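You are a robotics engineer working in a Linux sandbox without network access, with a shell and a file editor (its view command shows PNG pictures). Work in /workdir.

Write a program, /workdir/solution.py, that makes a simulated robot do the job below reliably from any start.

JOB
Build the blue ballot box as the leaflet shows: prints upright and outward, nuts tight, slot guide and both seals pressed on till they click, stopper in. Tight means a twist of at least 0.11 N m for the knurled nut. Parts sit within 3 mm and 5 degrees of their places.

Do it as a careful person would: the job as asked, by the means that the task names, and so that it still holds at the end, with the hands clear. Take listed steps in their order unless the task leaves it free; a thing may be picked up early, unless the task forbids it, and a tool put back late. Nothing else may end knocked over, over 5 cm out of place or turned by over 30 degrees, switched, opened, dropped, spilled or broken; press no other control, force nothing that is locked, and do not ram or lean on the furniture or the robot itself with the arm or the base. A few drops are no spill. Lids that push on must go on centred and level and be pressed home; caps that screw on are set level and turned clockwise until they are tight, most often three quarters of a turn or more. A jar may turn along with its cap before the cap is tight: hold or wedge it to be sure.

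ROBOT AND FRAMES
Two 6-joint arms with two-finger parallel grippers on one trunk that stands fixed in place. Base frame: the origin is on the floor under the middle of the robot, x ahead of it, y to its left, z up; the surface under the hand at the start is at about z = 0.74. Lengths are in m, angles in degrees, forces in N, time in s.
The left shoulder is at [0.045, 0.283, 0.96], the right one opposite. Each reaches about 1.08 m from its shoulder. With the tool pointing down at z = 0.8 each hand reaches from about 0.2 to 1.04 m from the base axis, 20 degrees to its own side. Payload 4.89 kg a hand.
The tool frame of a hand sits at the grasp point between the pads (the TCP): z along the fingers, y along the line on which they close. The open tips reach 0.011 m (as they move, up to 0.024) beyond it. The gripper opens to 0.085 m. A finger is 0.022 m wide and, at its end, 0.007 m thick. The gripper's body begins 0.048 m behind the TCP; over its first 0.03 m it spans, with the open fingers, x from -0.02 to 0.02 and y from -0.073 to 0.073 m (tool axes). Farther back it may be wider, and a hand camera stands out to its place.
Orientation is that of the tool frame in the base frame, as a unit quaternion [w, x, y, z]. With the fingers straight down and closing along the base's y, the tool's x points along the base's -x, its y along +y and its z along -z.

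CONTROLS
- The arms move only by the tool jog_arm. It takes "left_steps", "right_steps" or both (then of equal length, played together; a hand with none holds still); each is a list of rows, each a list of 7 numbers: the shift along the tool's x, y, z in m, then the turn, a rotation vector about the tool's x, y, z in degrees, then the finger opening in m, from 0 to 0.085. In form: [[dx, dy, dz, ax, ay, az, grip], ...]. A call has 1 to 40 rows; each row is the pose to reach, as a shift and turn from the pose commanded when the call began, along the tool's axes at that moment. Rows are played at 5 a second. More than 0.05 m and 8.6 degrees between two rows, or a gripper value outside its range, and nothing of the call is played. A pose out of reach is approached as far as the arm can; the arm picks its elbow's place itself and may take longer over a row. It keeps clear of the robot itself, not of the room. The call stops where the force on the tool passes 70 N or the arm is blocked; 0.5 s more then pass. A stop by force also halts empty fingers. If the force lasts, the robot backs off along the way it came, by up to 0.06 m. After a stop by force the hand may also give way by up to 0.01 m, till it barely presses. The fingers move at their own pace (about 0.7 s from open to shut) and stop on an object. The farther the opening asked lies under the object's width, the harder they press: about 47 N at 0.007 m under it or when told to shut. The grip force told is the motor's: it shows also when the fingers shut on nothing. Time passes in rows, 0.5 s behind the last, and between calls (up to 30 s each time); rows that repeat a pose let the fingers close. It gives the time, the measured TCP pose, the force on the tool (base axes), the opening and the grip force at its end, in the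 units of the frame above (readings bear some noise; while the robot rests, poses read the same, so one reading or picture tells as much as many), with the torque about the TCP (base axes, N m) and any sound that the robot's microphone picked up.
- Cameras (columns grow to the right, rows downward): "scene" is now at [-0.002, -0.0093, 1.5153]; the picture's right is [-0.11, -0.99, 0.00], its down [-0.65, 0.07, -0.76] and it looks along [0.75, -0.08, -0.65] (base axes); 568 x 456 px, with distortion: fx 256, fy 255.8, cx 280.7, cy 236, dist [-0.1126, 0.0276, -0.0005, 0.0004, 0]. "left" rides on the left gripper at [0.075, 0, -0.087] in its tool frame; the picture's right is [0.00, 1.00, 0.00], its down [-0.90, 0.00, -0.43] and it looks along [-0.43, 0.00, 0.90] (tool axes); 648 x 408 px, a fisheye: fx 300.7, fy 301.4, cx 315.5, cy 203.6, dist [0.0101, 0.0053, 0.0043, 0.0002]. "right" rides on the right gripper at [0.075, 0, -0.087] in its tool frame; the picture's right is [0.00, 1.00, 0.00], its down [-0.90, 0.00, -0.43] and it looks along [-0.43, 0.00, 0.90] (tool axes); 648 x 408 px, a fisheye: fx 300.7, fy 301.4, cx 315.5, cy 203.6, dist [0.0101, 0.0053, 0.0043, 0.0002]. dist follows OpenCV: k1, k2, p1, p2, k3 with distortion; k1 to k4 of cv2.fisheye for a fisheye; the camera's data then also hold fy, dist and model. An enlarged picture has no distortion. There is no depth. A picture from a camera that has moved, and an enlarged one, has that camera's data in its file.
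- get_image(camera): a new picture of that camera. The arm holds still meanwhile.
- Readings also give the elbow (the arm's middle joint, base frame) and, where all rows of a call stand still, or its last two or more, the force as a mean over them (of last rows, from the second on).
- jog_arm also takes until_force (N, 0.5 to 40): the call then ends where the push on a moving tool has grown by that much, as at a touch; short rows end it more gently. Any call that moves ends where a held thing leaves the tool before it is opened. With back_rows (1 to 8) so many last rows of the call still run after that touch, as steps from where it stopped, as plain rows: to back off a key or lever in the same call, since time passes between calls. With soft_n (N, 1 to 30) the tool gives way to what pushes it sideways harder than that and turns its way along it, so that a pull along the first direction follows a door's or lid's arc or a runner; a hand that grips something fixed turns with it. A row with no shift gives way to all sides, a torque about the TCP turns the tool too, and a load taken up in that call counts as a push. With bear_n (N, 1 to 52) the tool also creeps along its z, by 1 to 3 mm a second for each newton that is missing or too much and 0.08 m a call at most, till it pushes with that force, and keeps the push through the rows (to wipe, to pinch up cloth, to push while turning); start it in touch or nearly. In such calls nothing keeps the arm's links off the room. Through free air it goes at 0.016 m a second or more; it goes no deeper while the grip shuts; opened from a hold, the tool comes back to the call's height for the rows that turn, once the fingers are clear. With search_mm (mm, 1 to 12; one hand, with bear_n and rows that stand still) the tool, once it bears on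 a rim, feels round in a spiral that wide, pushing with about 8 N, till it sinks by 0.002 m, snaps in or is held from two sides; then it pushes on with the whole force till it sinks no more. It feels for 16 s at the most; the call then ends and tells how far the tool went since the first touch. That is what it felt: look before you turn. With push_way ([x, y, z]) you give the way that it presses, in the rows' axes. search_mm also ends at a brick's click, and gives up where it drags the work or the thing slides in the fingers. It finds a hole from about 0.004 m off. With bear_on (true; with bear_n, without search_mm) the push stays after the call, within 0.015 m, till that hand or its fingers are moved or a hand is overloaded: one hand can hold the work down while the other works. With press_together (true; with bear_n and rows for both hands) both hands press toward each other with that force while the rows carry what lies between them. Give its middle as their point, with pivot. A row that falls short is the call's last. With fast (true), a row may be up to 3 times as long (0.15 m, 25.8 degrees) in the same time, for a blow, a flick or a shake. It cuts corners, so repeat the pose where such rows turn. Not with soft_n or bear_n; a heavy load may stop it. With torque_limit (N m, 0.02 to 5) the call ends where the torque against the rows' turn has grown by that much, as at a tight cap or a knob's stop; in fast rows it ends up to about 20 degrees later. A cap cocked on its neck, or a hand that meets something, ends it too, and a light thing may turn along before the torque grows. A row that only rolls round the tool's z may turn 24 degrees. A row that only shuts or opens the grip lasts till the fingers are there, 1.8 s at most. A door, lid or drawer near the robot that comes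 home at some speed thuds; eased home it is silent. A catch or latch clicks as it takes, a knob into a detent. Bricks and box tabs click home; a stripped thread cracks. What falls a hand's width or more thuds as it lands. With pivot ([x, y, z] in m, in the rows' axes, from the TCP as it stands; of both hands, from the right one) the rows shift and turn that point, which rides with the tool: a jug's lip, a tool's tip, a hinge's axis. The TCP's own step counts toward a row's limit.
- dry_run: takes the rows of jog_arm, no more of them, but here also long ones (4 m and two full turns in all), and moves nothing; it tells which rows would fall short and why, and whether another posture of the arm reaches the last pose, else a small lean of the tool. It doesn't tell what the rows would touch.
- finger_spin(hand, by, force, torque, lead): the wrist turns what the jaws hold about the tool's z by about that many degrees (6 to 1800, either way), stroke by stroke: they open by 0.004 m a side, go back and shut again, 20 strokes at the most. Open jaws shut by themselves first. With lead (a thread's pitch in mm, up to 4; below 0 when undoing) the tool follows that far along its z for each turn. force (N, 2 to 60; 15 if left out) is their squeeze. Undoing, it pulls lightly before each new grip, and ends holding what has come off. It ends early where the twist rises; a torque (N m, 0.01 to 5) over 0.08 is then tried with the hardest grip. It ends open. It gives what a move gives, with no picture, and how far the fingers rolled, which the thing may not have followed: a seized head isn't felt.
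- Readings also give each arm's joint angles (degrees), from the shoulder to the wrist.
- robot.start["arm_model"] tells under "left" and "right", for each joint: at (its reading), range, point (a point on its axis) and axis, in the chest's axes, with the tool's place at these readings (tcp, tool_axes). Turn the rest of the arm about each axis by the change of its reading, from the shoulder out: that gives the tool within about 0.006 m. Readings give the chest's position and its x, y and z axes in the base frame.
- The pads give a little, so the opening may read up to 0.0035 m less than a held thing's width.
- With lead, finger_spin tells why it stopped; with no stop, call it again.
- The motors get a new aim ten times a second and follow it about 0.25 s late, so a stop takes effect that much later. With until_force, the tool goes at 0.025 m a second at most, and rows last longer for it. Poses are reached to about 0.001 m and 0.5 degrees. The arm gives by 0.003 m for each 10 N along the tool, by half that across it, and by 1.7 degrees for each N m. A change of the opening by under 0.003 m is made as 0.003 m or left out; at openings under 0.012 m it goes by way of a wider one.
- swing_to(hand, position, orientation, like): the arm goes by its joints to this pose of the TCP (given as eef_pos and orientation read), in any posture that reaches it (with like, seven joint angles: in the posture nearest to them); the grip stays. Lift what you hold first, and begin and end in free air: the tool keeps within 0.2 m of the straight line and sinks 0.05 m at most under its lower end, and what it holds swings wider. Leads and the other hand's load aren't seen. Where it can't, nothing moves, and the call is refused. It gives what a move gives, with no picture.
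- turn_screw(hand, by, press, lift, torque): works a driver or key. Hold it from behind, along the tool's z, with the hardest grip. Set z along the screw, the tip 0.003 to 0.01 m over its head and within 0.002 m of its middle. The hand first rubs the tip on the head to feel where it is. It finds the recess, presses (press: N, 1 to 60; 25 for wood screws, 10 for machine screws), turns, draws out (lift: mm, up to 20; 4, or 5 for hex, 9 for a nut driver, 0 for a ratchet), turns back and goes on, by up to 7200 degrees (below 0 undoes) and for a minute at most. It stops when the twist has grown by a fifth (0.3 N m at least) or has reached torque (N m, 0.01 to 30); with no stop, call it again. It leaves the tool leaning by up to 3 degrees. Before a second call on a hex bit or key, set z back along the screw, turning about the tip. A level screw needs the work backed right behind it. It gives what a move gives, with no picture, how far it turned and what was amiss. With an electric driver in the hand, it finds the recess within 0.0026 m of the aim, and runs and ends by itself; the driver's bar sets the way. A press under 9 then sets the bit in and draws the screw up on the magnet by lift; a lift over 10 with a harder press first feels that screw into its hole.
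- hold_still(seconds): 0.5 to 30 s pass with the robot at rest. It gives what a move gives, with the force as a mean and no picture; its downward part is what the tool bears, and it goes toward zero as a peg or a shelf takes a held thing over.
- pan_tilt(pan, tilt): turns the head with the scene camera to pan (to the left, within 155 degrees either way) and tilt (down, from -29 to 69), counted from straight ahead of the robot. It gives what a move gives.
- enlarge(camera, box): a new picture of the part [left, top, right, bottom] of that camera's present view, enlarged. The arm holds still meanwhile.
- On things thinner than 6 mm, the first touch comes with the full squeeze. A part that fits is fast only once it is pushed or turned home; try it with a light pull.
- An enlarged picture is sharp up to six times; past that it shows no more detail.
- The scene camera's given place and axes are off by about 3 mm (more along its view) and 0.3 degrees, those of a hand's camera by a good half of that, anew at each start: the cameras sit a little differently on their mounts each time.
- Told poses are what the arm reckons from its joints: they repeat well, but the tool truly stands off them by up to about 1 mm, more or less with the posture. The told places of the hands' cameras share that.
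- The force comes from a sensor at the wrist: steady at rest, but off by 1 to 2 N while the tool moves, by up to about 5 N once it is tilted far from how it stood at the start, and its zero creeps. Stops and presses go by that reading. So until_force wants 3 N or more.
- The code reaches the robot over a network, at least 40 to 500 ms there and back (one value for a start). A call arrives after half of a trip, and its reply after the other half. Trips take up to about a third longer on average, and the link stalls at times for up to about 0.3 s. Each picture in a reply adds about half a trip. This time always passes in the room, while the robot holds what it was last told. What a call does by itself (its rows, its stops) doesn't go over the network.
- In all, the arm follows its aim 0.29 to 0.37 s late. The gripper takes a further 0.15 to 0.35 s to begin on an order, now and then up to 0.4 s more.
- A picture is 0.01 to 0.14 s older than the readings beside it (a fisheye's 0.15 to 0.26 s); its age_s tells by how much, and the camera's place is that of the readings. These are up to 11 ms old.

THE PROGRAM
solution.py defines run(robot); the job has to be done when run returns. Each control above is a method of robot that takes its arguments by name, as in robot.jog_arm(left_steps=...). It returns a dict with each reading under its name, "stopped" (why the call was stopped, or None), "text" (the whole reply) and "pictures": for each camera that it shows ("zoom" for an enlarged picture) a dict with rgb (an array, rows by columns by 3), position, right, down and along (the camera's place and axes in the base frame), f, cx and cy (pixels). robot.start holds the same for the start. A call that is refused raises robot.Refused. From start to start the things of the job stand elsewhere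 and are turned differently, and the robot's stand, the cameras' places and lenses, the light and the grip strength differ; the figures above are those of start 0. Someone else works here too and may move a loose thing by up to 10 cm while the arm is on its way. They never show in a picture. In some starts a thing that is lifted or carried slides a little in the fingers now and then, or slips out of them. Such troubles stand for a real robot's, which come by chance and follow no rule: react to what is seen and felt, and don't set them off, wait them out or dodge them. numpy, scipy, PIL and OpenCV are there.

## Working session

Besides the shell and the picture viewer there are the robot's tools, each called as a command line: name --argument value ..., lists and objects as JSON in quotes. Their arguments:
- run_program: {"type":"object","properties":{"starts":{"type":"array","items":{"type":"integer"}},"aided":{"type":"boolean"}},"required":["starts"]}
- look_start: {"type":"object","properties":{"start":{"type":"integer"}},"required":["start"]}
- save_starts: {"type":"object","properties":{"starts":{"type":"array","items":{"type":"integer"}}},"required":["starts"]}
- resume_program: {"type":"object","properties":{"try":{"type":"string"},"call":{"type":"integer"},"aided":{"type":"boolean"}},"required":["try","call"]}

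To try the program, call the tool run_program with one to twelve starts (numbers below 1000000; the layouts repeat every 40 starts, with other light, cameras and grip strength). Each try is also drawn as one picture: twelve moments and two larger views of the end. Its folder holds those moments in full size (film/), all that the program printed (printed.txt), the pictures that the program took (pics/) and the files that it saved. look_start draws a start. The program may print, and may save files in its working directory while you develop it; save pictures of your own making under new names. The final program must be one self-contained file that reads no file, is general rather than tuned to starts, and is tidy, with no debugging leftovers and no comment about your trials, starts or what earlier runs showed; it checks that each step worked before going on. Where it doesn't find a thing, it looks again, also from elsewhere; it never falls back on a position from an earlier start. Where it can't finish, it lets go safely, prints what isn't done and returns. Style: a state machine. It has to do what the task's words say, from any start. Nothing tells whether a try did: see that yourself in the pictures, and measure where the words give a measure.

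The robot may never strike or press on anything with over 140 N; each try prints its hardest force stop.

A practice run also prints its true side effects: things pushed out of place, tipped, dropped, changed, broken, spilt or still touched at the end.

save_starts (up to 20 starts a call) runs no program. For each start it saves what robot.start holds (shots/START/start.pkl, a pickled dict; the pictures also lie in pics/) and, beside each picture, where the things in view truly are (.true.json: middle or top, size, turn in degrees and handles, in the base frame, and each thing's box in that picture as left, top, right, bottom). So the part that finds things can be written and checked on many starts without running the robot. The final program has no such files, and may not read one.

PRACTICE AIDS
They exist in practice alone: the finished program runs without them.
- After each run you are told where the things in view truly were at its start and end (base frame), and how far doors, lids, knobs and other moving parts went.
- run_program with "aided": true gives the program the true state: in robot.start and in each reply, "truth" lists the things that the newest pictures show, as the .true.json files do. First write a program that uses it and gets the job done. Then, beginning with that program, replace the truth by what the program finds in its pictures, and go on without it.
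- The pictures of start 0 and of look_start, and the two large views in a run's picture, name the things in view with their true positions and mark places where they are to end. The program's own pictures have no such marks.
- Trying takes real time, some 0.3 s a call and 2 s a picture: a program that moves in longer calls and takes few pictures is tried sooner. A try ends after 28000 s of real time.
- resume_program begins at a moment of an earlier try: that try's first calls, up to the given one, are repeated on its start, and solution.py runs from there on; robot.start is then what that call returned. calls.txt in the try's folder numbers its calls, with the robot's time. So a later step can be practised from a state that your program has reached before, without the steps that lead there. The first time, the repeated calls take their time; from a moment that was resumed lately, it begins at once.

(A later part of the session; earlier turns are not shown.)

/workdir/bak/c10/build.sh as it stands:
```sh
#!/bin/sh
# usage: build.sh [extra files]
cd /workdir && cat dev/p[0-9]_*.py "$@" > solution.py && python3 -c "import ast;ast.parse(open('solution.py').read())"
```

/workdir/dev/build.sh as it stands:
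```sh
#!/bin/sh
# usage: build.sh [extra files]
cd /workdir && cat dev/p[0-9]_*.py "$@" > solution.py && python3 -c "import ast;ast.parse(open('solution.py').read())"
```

View /tmp/m.png

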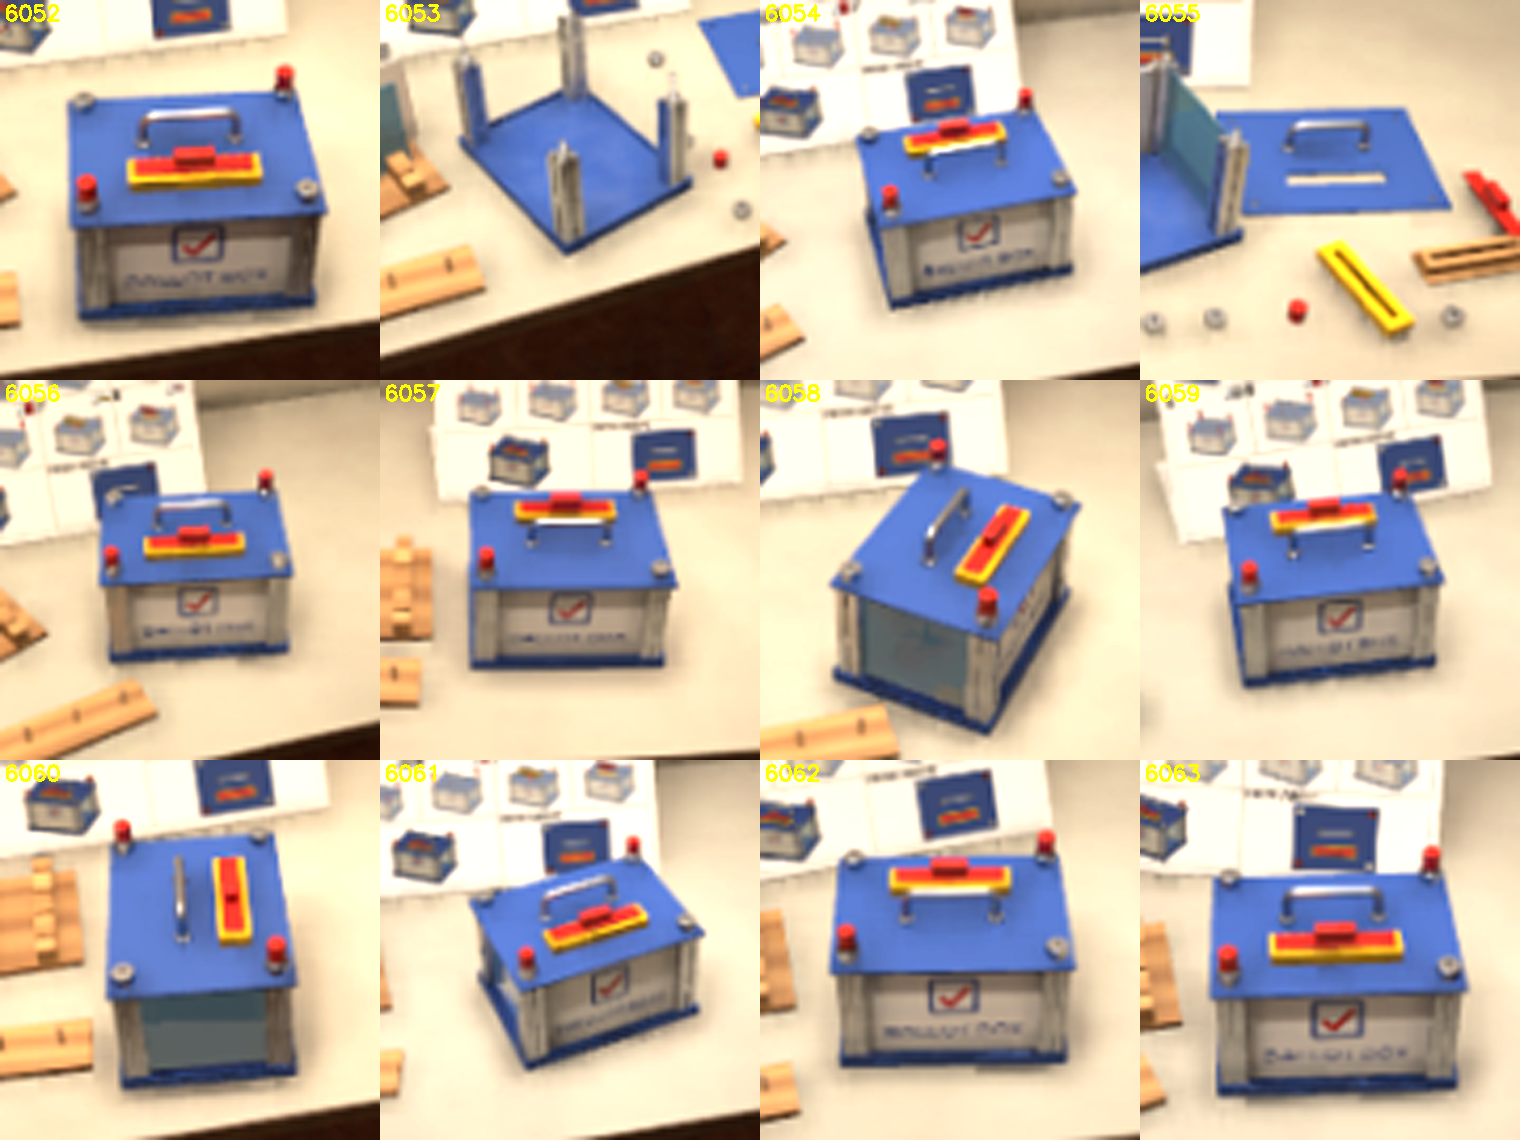

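View /workdir/runs/058_start6055/film.png

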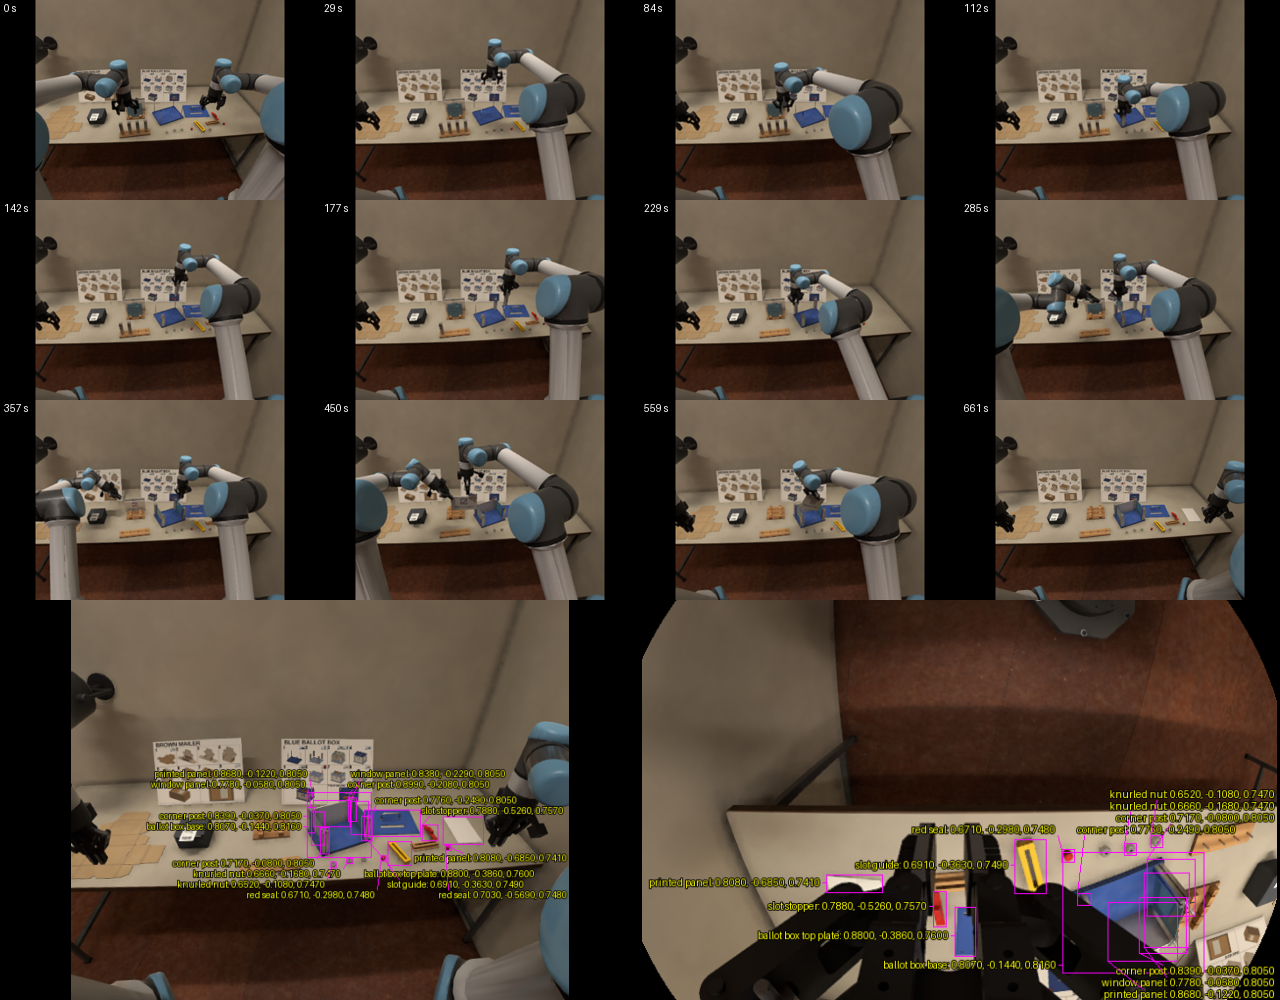

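```bash
cd /workdir/runs/058_start6055 && ls pics | grep png | tr '\n' ' '; cat /workdir/dev/mont.py; cat /workdir/dev/resume.sh; cat /workdir/dev/debug.py
```

```text
000_left.png 000_right.png 000_scene.png 003_zoom.png 004_zoom.png 007_zoom.png 009_zoom.png 011_zoom.png 015_zoom.png 016_zoom.png 018_zoom.png 021_zoom.png 023_zoom.png 025_zoom.png 028_zoom.png 032_zoom.png 040_zoom.png 045_zoom.png 052_zoom.png 053_zoom.png 062_zoom.png 066_zoom.png 073_zoom.png 074_zoom.png 087_zoom.png 091_zoom.png 097_zoom.png 098_zoom.png 107_zoom.png 111_zoom.png 117_zoom.png 118_zoom.png 128_zoom.png 132_zoom.png 138_zoom.png 141_zoom.png 149_zoom.png 150_zoom.png 152_zoom.png 160_zoom.png 163_zoom.png 170_zoom.png 172_zoom.png 180_zoom.png 181_zoom.png 183_zoom.png 192_zoom.png 196_zoom.png 202_zoom.png 204_zoom.png 213_zoom.png 214_zoom.png 216_zoom.png 225_zoom.png 228_zoom.png 234_zoom.png 240_zoom.png 243_zoom.png 250_zoom.png 251_zoom.png 253_zoom.png 267_zoom.png 269_zoom.png 272_zoom.png 275_zoom.png 277_zoom.png 279_zoom.png 281_zoom.png 294_zoom.png 295_zoom.png 297_zoom.png 302_zoom.png 303_zoom.png 306_zoom.png 311_zoom.png 312_zoom.png 316_zoom.png 321_zoom.png 322_zoom.png 324_zoom.png 329_zoom.png 330_zoom.png 332_zoom.png 337_zoom.png import sys,cv2,numpy as np
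def mont(files,out,cols=2,size=648,label=True):
    ims=[]
    for f in files:
        im=cv2.imread(f) if isinstance(f,str) else f
        k=size/max(im.shape[:2]); im=cv2.resize(im,None,fx=k,fy=k,interpolation=cv2.INTER_AREA if k<1 else cv2.INTER_CUBIC)
        if label and isinstance(f,str): cv2.putText(im,f.split('/')[-1],(3,14),0,0.5,(0,255,0),1)
        ims.append(im)
    H=max(i.shape[0] for i in ims); W=max(i.shape[1] for i in ims)
    ims=[cv2.copyMakeBorder(i,0,H-i.shape[0],0,W-i.shape[1],0) for i in ims]
    while len(ims)%cols: ims.append(ims[0]*0)
    cv2.imwrite(out,np.vstack([np.hstack(ims[i:i+cols]) for i in range(0,len(ims),cols)]))
if __name__=='__main__':
    mont(sys.argv[4:],sys.argv[1],int(sys.argv[2]),int(sys.argv[3]))
#!/bin/sh
# usage: resume.sh run call [STOP_STATE] -> builds solution.py with that checkpoint
cd /workdir; dev/build.sh dev/debug.py
python3 - "$1" "$2" "$3" >> solution.py <<'P'
import sys,glob,pickle,base64
C=pickle.load(open(glob.glob('runs/%s*/cp.pkl'%sys.argv[1])[0],'rb'))
print("RESUME = '%s'"%base64.b64encode(C[int(sys.argv[2])]).decode()); print("STOP_AT = %r"%(sys.argv[3] or None))
P


# ---- development only
import pickle, time, zlib, base64, traceback
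np.set_printoptions(precision=4, suppress=True, linewidth=200)
LOG, TRACE, SPY, T0 = [], [], [], time.time()
def note(*a): TRACE.append('%4d %6.1f ' % (SPY[0].n, SPY[0].clock) + ' '.join(map(str, a)))
def say(*a): note(*a); print(TRACE[-1], flush=True)
def show(T): return '%.4f %.4f %.4f yaw %.2f lean %.2f' % (*T[:3, 3], yaw_of(T), lean_of(T))
def diff(A, B): return '%s %s' % (np.round((A - B)[:3, 3] * 1000, 1), np.round(rotvec_of(A @ inv(B)), 1))
def name_of(shape): return next((k for k, s in SHAPES.items() if s is shape), 'other')
class Spy:
    def __init__(s, robot): s.r, s.n, s.Refused, s.start, s.texts, s.clock = robot, 0, robot.Refused, robot.start, [], 0.0
    def __getattr__(s, name):
        def call(**k):
            r = getattr(s.r, name)(**k); s.n += 1; s.last = r; s.clock = r.get('clock', s.clock)
            s.texts.append('%d %s %s\n%s\n' % (s.n, name, {a: (len(b), np.round(b[-1], 4).tolist()) if a.endswith('steps') else b for a, b in k.items()}, r['text']))
            odd = [l for l in r['text'].splitlines() if l.startswith(('heard', 'stopped'))]
            h = 'left' if 'left_steps' in k else 'right'
            if odd: note('     !', h, '; '.join(o.replace('stopped in ', '').replace('the force on the tool changed by as much as was asked', 'touch').split(';')[0] for o in odd)[:110], np.round(r[h + '_contact_force'], 1), 'z %.4f' % r[h + '_eef_pos'][2], 'gap', r[h + '_finger_gap'])
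            return r
        return call
_view = Arm.view
def _logged(self, points, *a, **k):
    v = _view(self, points, *a, **k); v.index = len(LOG)
    LOG.append(dict(n=SPY[0].n, hand=self.name, tool=self.pose.copy(), gap=self.gap, camera=v.camera.copy(), fix=self.mount_error.copy(), fits=[],
                    f=v.f, cx=v.centre[0], cy=v.centre[1], jpg=cv2.imencode('.png', v.rgb.astype(np.uint8))[1]))
    return v
Arm.view = _logged
_fit_near = fit_near
def fit_near(view, shape, pose, spreads, screens):
    shares = []
    global locate
    _locate = locate
    def locate(*a, **k):
        r = _locate(*a, **k); shares.append(r); return r
    try: seen = _fit_near(view, shape, pose, spreads, screens)
    finally: locate = _locate
    LOG[view.index]['fits'].append(dict(solids=[s.points for s in shape.solids], sharp=[s.sharp for s in shape.solids], lines=shape.lines, prior=pose, spreads=spreads, fits=shares, seen=seen, camera=view.camera.copy(),
                                        screens=[(name_of(s), T) for s, T in screens]))
    note('   see v%d' % view.index, name_of(shape), [round(s, 2) for _, s in shares], diff(seen, pose) if seen is not None else 'NONE')
    return seen
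def traced(cls, name, before=None, after=None):
    f = getattr(cls, name)
    def g(s, *a, **k):
        if before: note(' ', name, before(s, *a, **k))
        r = f(s, *a, **k)
        if after: note(' ', name, '->', after(s, r, *a, **k))
        return r
    setattr(cls, name, g)
traced(Builder, 'stand_by', lambda s, arm, t, g: '%s %s at %s tilt %d spare %d' % (arm.name, t.kind, show(t.pose), lean_of(t.pose @ g.pose @ DOWN), g.spare * 1000))
traced(Builder, 'pinch', None, lambda s, r, arm, t, g: 'gap %.4f' % arm.gap)
traced(Builder, 'tow', lambda s, t: show(t.pose))
traced(Builder, 'present', None, lambda s, r: '%.4f %s' % (r, show(s.left.load.pose)))
traced(Builder, 'slide', lambda s, arm, t, goal: '%s %s' % (t.kind, diff(goal, t.pose)), lambda s, r, arm, t, goal: diff(t.pose, goal))
traced(Builder, 'set_down', lambda s, arm, pose, *a, **k: show(pose))
traced(Builder, 'settle', None, lambda s, r, arm, pose: diff(arm.load.pose, pose))
traced(Builder, 'insert', None, lambda s, r, arm, seat, pose: diff(arm.load.pose, pose))
traced(Builder, 'screw_down', None, lambda s, r, seat: show(seat.part.pose))
traced(Builder, 'press_home', lambda s, seat: s.right.heard, lambda s, r, seat: s.right.heard)
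traced(Crew, 'search', lambda s, kind: kind)
traced(Crew, 'hunt', lambda s, kind, near, *a: '%s %s' % (kind, near), lambda s, r, *a: show(r.pose))
traced(Crew, 'inspect', lambda s, kind, pose, *a: '%s %s' % (kind, show(pose)), lambda s, r, *a: r and show(r.pose))
traced(Builder, 'put_aside', lambda s, t, avoid: '%s %s' % (t.kind, show(t.pose)))
_find_fallen = Bench.find_fallen
def _logged_fallen(s, kind, views, hints=(), mirages=()):
    t0 = time.process_time(); pose, w = _find_fallen(s, kind, views, hints, mirages)
    note('   fallen', kind, ['v%d' % v.index for v in views], 'hints %d' % len(hints), '%.2f' % w, pose is not None and show(pose), 'cpu %.1f' % (time.process_time() - t0))
    LOG[views[0].index].setdefault('fallen', []).append(dict(kind=kind, views=[v.index for v in views], hints=list(hints), mirages=list(mirages), pose=pose, weight=w, edge=s.edge, things=[(t.kind, t.pose.copy()) for t in s.things],
        screens=[[(next((k for k in range(90) if hand_at(k) is sh), None), T) for sh, T in v.screens] for v in views]))
    return pose, w
Bench.find_fallen = _logged_fallen
traced(Crew, 'find_again', lambda s, t: t.kind)
traced(Arm, 'calibrate', None, lambda s, r: '%s %.2f %s' % (s.name, s.trust, diff(s.mount_error, np.eye(4))))
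traced(Bench, 'survey', None, lambda s, r, views: 'edge %.3f missing %s\n' % (s.edge, s.missing()) + '\n'.join('      %s %s' % (t.kind, show(t.pose)) for t in s.things))
def checkpoint(job, spy):
    b = job.bench; T = b.things; ix = lambda t: T.index(t) if t in T else None
    S = dict(n=spy.n, bench=dict(b.__dict__, things=None), things=[dict(t.__dict__, shape=None, carrier=ix(t.carrier), haunts=[(p, ix(c)) for p, c in t.haunts]) for t in T],
             arms=[dict(a.__dict__, robot=None, load=ix(a.load), lens=dict(a.lens, rgb=np.zeros(a.lens['rgb'].shape, np.uint8))) for a in (job.builder.right, job.builder.left)],
             seats=[dict(s.__dict__, part=ix(s.part)) for s in job.seats], state=job.state.name, interrupted=job.interrupted.name,
             trouble=(str(job.trouble), ix(getattr(job.trouble, 'missed', None))))
    return zlib.compress(pickle.dumps(S))
def restore(job, blob, spy):
    S = pickle.loads(zlib.decompress(base64.b64decode(blob))); b = job.bench; b.__dict__.update(S['bench'], things=[]); spy.n = S['n']
    th = lambda i: None if i is None else b.things[i]
    for d in S['things']:
        t = b.add(d['kind'], d['pose']); t.__dict__.update(d, shape=t.shape)
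    for t in b.things: t.carrier, t.haunts = th(t.carrier), [(p, th(c)) for p, c in t.haunts]
    for a, d in zip((job.builder.right, job.builder.left), S['arms']): a.__dict__.update(d, robot=spy, load=th(d['load']))
    job.builder.left.table = job.builder.right.table = TABLE_TOP.boxes(at(b.edge, 0, TABLE))
    for s, d in zip(job.seats, S['seats']): s.__dict__.update({k: v for k, v in d.items() if k in ('done', 'strokes')}, part=th(d['part']))
    job.state, job.interrupted, job.trouble = State[S['state']], State[S['interrupted']], Trouble(S['trouble'][0], th(S['trouble'][1]))
RESUME, STOP_AT = None, None
def run(robot):
    spy = Spy(robot); SPY[:] = [spy]; CP = {}
    if RESUME:
        class Stub: start = dict(robot.start, arm_model={h: dict(point=[[0, 0, 0]]) for h in ('left', 'right')}, pictures={h: dict(position=[0, 0, 0], right=[1, 0, 0], down=[0, 1, 0], along=[0, 0, 1]) for h in ('left', 'right')}, **{'chest position': [0, 0, 0]})
        for h in ('left', 'right'): Stub.start.update({h + '_orientation': [1, 0, 0, 0], h + '_eef_pos': [0, 0, 0], h + '_finger_gap': 0, h + '_contact_force': [0, 0, 0]})
        spy.start = Stub.start
    job = Job(spy)
    if RESUME: restore(job, RESUME, spy)
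    try:
        last = None
        while job.state is not State.END and job.state.name != STOP_AT:
            CP[spy.n] = checkpoint(job, spy)
            note('==', job.state.name, 'wall %d cpu %d' % (time.time() - T0, time.process_time()))
            before = job.trouble
            job.state = job.step()
            if job.trouble is not before: note('TROUBLE', job.trouble, '|', ' < '.join(f.name for f in traceback.extract_tb(job.trouble.__traceback__)[::-1] if f.name != 'g'))
        CP[spy.n] = checkpoint(job, spy)
        say('end wall %d cpu %d' % (time.time() - T0, time.process_time()))
    except Exception:
        traceback.print_exc(); note(traceback.format_exc())
    finally:
        [pickle.dump(LOG[k:k + 30], open('log%02d.pkl' % (k // 30), 'wb')) for k in range(0, len(LOG), 30)]; pickle.dump(CP, open('cp.pkl', 'wb'))
        open('trace.txt', 'w').write('\n'.join(TRACE) + '\n'); open('texts.txt', 'w').write('\n'.join(spy.texts))
```

```bash
cd /workdir/runs/058_start6055/pics && python3 /workdir/dev/mont.py /tmp/m.png 4 420 281_zoom.png 294_zoom.png 295_zoom.png 297_zoom.png 302_zoom.png 303_zoom.png 306_zoom.png 311_zoom.png 312_zoom.png 316_zoom.png 321_zoom.png 322_zoom.png; python3 /workdir/dev/mont.py /tmp/m2.png 4 420 234_zoom.png 240_zoom.png 243_zoom.png 250_zoom.png 251_zoom.png 253_zoom.png 267_zoom.png 269_zoom.png 272_zoom.png 275_zoom.png 277_zoom.png 279_zoom.png
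```

```text
(no output)
```

View /tmp/m2.png

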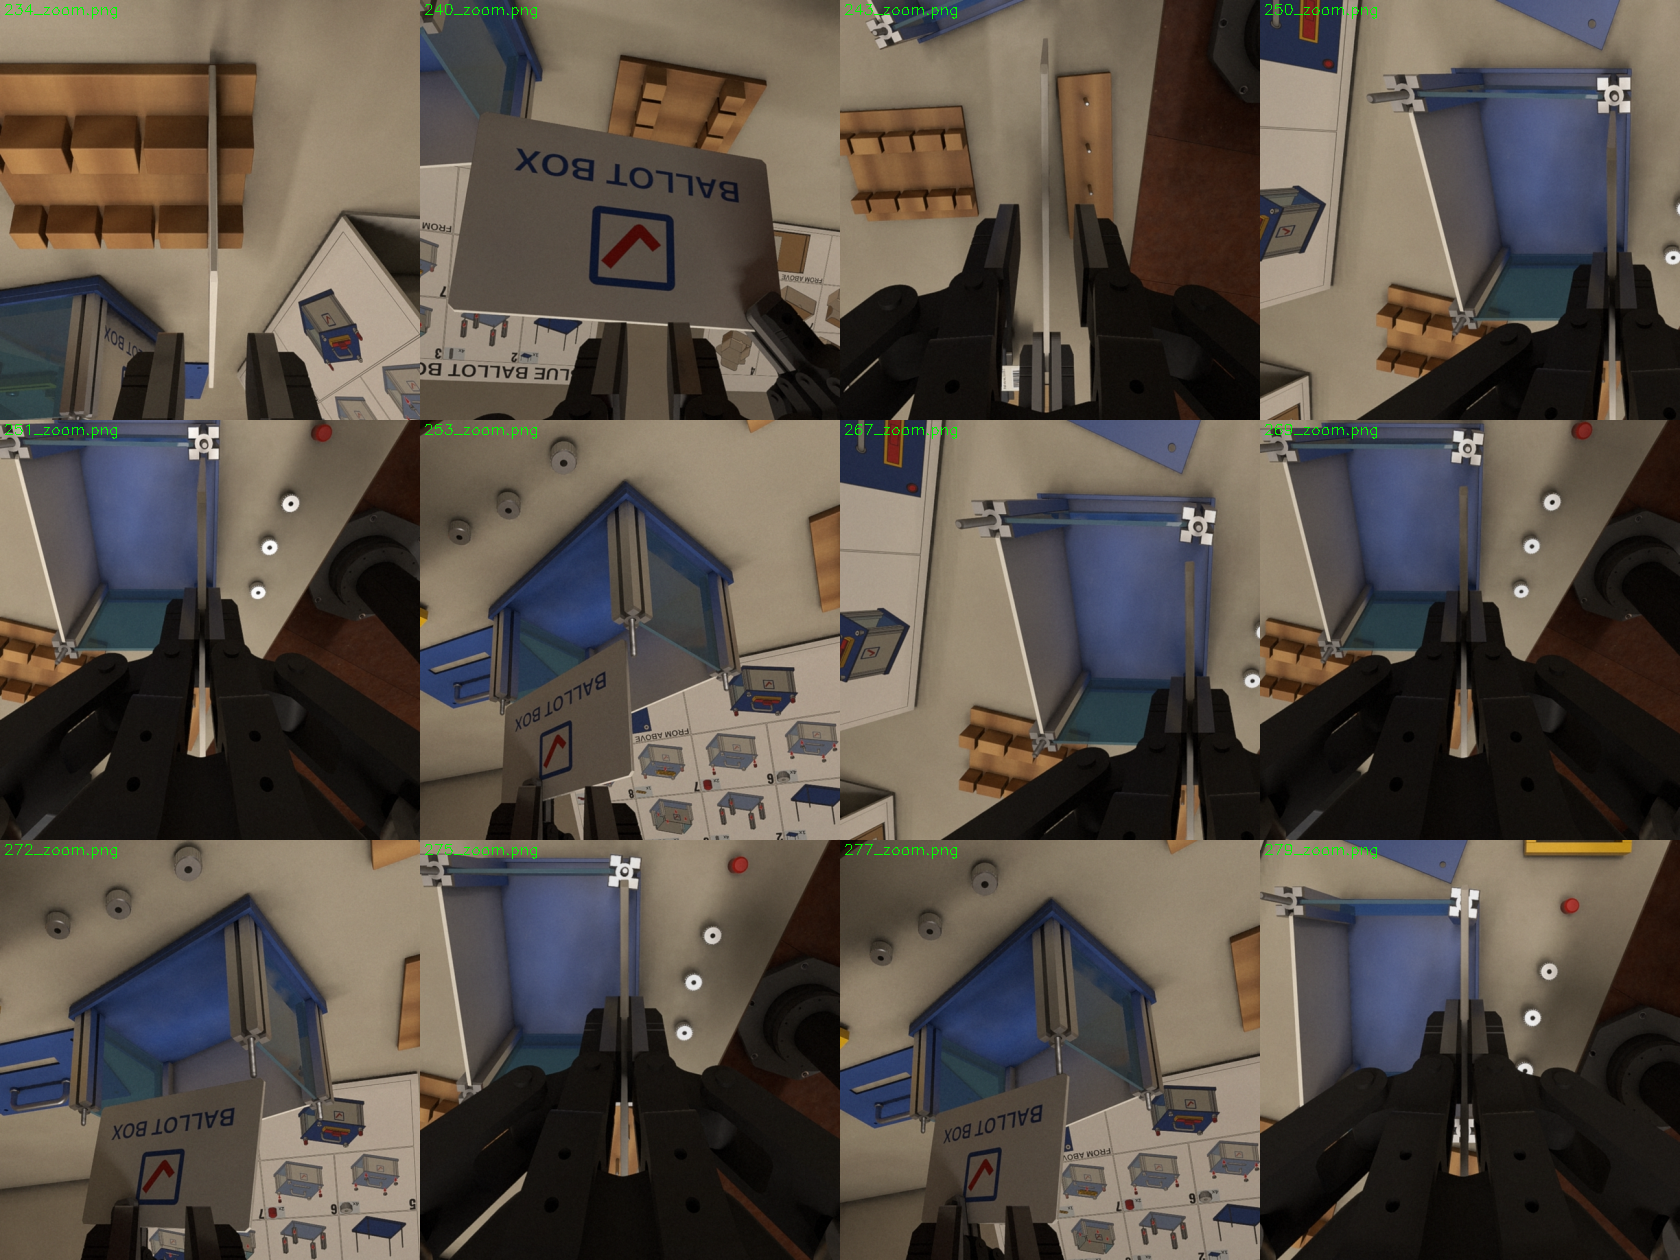

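View /tmp/m.png

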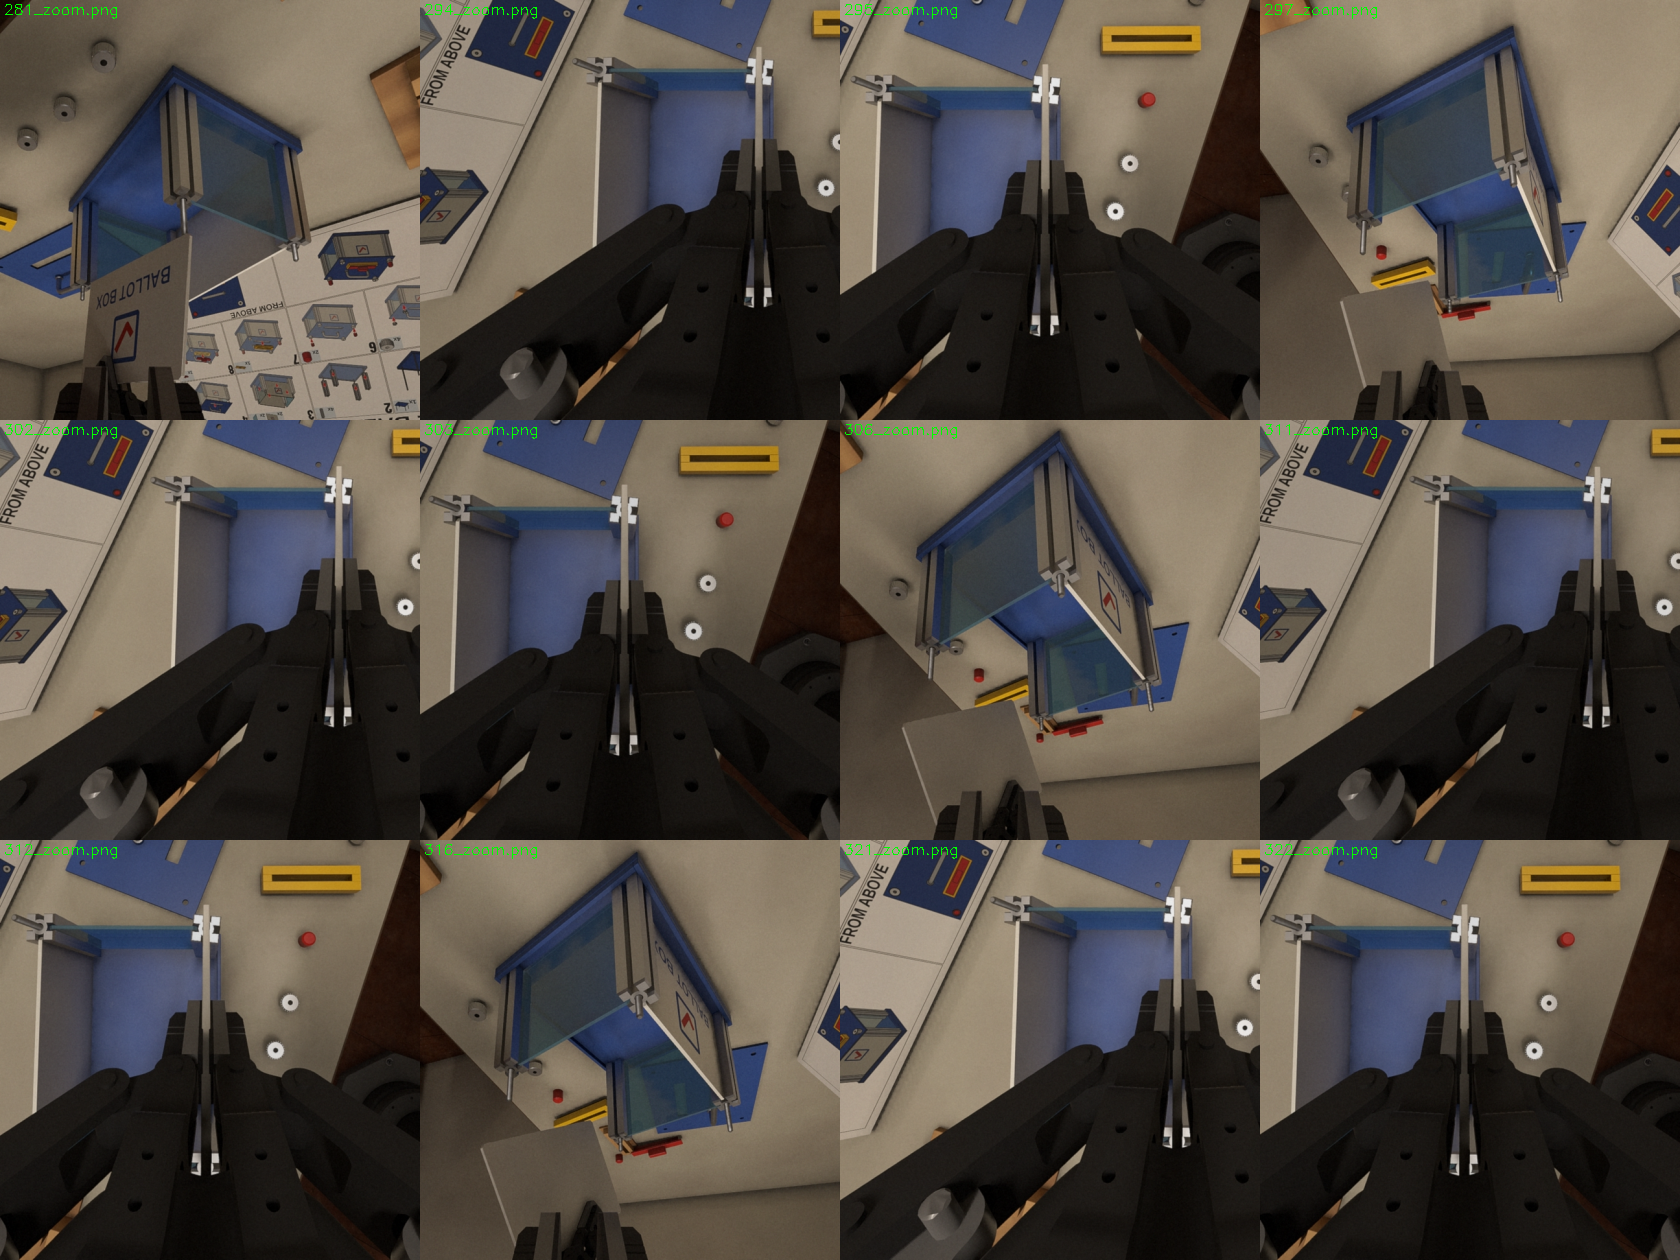

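```bash
cd /workdir && dev/build.sh dev/debug.py && echo "STOP_AT = 'TOP'" >> solution.py
```

```text
(no output)
```

run_program --starts '[6055]'

```text
start 6055: the program ran to its end; ended at 475 s after 213 calls; force stops 0; side effects: none; picture: runs/059_start6055/film.png
truly, at the start (base frame, m): ballot box base middle [0.834, -0.135, 0.816], turned 110.0 degrees; corner post middle [0.653, 0.208, 0.805], turned -84.0 degrees; corner post middle [0.658, 0.152, 0.805], turned -84.0 degrees; corner post middle [0.664, 0.097, 0.805], turned -84.0 degrees; corner post middle [0.669, 0.041, 0.805], turned -84.0 degrees; window panel middle [0.829, 0.127, 0.803], turned -87.0 degrees; window panel middle [0.865, 0.129, 0.803], turned -87.0 degrees; printed panel middle [0.901, 0.131, 0.803], turned -87.0 degrees; printed panel middle [0.937, 0.133, 0.803], turned -87.0 degrees; ballot box top plate middle [0.88, -0.386, 0.76], turned -92.0 degrees; slot stopper middle [0.788, -0.526, 0.757], turned -174.0 degrees; slot guide middle [0.691, -0.363, 0.749], turned 20.0 degrees; knurled nut middle [0.666, -0.168, 0.747], turned -60.0 degrees; red seal middle [0.703, -0.569, 0.748], turned -164.0 degrees; knurled nut middle [0.652, -0.108, 0.747], turned 127.0 degrees; red seal middle [0.671, -0.298, 0.748], turned 11.0 degrees
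truly, at the end (base frame, m): ballot box base middle [0.811, -0.135, 0.816], turned 110.0 degrees; corner post middle [0.84, -0.027, 0.805], turned -70.0 degrees; corner post middle [0.782, -0.241, 0.805], turned -70.0 degrees; corner post middle [0.903, -0.196, 0.805], turned -69.0 degrees; corner post middle [0.718, -0.073, 0.805], turned -70.0 degrees; window panel middle [0.78, -0.05, 0.805], turned -159.0 degrees; window panel middle [0.843, -0.218, 0.805], turned -159.0 degrees; printed panel middle [0.872, -0.111, 0.805], turned 110.0 degrees; printed panel middle [0.75, -0.157, 0.805], turned -69.0 degrees; ballot box top plate middle [0.88, -0.386, 0.76], turned -92.0 degrees; slot stopper middle [0.788, -0.526, 0.757], turned -174.0 degrees; slot guide middle [0.691, -0.363, 0.749], turned 20.0 degrees; knurled nut middle [0.666, -0.168, 0.747], turned -60.0 degrees; red seal middle [0.703, -0.569, 0.748], turned -164.0 degrees; knurled nut middle [0.652, -0.108, 0.747], turned 127.0 degrees; red seal middle [0.671, -0.298, 0.748], turned 11.0 degrees
 213  474.8 end wall 553 cpu 85
```

```bash
cd /workdir && cp bak/clean_c16.py solution.py && sed -n '/== PANELS/,$p' runs/059_start6055/trace.txt | cut -c1-170
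```

```text
  99  230.8 == PANELS wall 254 cpu 55
  99  230.8   stand_by left window at 0.8292 0.1267 0.7480 yaw -86.93 lean 0.00 tilt 40 spare 14
 102  238.4    see v30 window [0.85] [-0.4  0.6 -0.1] [-0.  -0.1  0. ]
 104  244.4   pinch -> gap 0.0027
 108  250.9    see v31 other [] [-0.5 -0.4  0.6] [ 0.  -0.1  0.2]
 108  250.9   present -> 0.0010 0.7112 0.0490 0.9207 yaw -89.83 lean 0.18
 110  254.7    see v32 other [0.93] [ 1.1 -0.  -0. ] [-0.  -0.2 -0.1]
 112  259.4   pinch -> gap 0.0027
 117  268.6    see v33 other [0.86] [-0.4  0.1 -0. ] [-0.   0.1  0. ]
 118  268.6    see v34 other [0.86] [-0.1  0.3 -0. ] [-0.3 -0.1  0.1]
 120  273.3    see v35 other [0.88] [-0.2 -0.8  0.4] [ 0.  -0.  -0.3]
 120  273.3    see v35 other [0.8, 0.79] [-0.1 -0.  -1.4] [ 0.  -0.1  0. ]
 121  277.9   settle -> [ 0.1 -0.2  0.2] [ 0.1 -0.3  0.3]
 124  287.3   insert -> [ 0.5  0.2 -0.8] [ 0.1 -0.2  0.3]
 127  290.7    see v36 window [] [-0.6 -0.1 -0.4] [-0.2  0.1  0.3]
 127  290.7 == RACK wall 330 cpu 61
 127  290.7 == PANELS wall 330 cpu 61
 127  290.7   stand_by left window at 0.8651 0.1286 0.7480 yaw -86.93 lean 0.00 tilt 40 spare 14
 130  294.7    see v37 window [0.84, 0.84] [-0.4  0.4 -0.1] [-0.  -0.1  0. ]
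 132  301.1   pinch -> gap 0.0027
 136  307.6    see v38 other [0.98] [-0.7  0.1  0.7] [-0.1 -0.1  0.3]
 136  307.6   present -> 0.0010 0.7113 0.0496 0.9210 yaw -89.60 lean 0.24
 138  311.9    see v39 other [0.85, 0.85] [ 0.6  0.  -0. ] [-0.   0.1 -0.2]
 140  317.0   pinch -> gap 0.0031
 145  326.2    see v40 other [0.87] [-0.  -0.1  0. ] [-0.   0.  -0.2]
 146  326.2    see v41 other [0.89] [ 0. -0. -0.] [-0.3 -0.1  0.1]
 148  331.9    see v42 other [0.88] [0.1 0.1 0.1] [-0.   0.  -0.1]
 148  331.9    see v42 other [] [-0.8 -0.3 -0.4] [ 0. -0. -0.]
 150  336.5   settle -> [ 0.4 -0.2  0. ] [ 0.  -0.2  0.2]
 153  346.2      ! right row 7 (right hand): touch [0.1 0.1 1.7] z 0.8637 gap 0.0027
 153  346.2   insert -> [ 0.4 -0.2  0.1] [-0.1 -0.1  0.2]
 156  349.6    see v43 window [0.98] [1.4 0.8 0.4] [-0.1 -0.2  0.1]
 156  349.6 == RACK wall 402 cpu 69
 156  349.6 == PANELS wall 402 cpu 69
 156  349.6   stand_by left printed at 0.9011 0.1305 0.7480 yaw -86.93 lean 0.00 tilt 40 spare 14
 159  354.7    see v44 printed [0.74, 0.72] [-0.5  0.1 -0. ] [-0.  -0.1 -0. ]
 161  361.1   pinch -> gap 0.0027
 165  368.4    see v45 other [0.98] [-0.7  0.7  0.7] [-0.2  0.2  0. ]
 165  368.4   present -> 0.0119 0.7104 0.0501 0.9207 yaw -89.55 lean 0.29
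 167  372.7    see v46 other [0.9] [ 0.6  0.  -0. ] [ 0.  -0.1 -0.3]
 169  377.6   pinch -> gap 0.0027
 175  389.8    see v47 other [0.84, 0.85] [0.8 0.  0.2] [0.1 0.  0.2]
 176  389.8    see v48 other [] [0.4 0.2 0. ] [-0.   0.1 -0. ]
 178  396.6    see v49 other [0.89] [-0.7 -0.5  0.3] [ 0.   0.  -0.1]
 178  396.6    see v49 other [0.86] [ 0.3 -0.8 -0.3] [-0.3 -0.1 -0. ]
 179  400.5   settle -> [0.2 0.2 0.4] [ 0.3 -0.2 -0.1]
 182  410.5      ! right row 7 (right hand): touch [-0.2 -0.1  1.3] z 0.8648 gap 0.0027
 182  410.5   insert -> [ 0.2 -0.3  0.4] [-0.1 -0.2 -0.1]
 185  413.9    see v50 printed [] [-0.1  0.4  0.2] [-0.1  0.  -0.1]
 185  413.9 == RACK wall 476 cpu 76
 185  413.9 == PANELS wall 476 cpu 76
 185  413.9   stand_by left printed at 0.9370 0.1325 0.7480 yaw -86.93 lean 0.00 tilt 40 spare 14
 188  418.5    see v51 printed [0.73, 0.88] [-1.4  4.7 -0. ] [-0.   0.   0.1]
 190  424.8   pinch -> gap 0.0027
 194  432.9    see v52 other [0.98] [-0.8 -3.9  0.3] [-0.1  0.  -0. ]
 194  432.9   present -> 0.0120 0.7098 0.0452 0.9205 yaw -89.98 lean 0.31
 196  437.1    see v53 other [0.88] [0.9 0.  0. ] [-0.  -0.   0.2]
 198  441.8   pinch -> gap 0.0027
 203  450.4    see v54 other [0.7, 0.83] [-0.8 -0.8  0.1] [-0.2  0.   0.1]
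 204  450.4    see v55 other [0.93] [ 0.3  0.1 -0. ] [-0.1  0.4  0.2]
 206  458.1    see v56 other [0.86] [ 0.5 -0.7  0.3] [0. 0. 0.]
 206  458.1    see v56 other [0.93] [ 0.1 -0.3 -0.8] [ 0.2  0.1 -0. ]
 207  462.1   settle -> [0.1 0.1 0.3] [0.5 0.2 0.3]
 210  471.6      ! right row 7 (right hand): touch [-0.4 -0.2  0.9] z 0.8653 gap 0.0027
 210  471.6   insert -> [-0.2  0.7  0.4] [0.4 0.1 0.3]
 213  474.8    see v57 printed [] [-0.2  0.9  0.1] [0.1 0.3 0.4]
 213  474.8 == RACK wall 553 cpu 85
 213  474.8 == PANELS wall 553 cpu 85
 213  474.8 end wall 553 cpu 85
```

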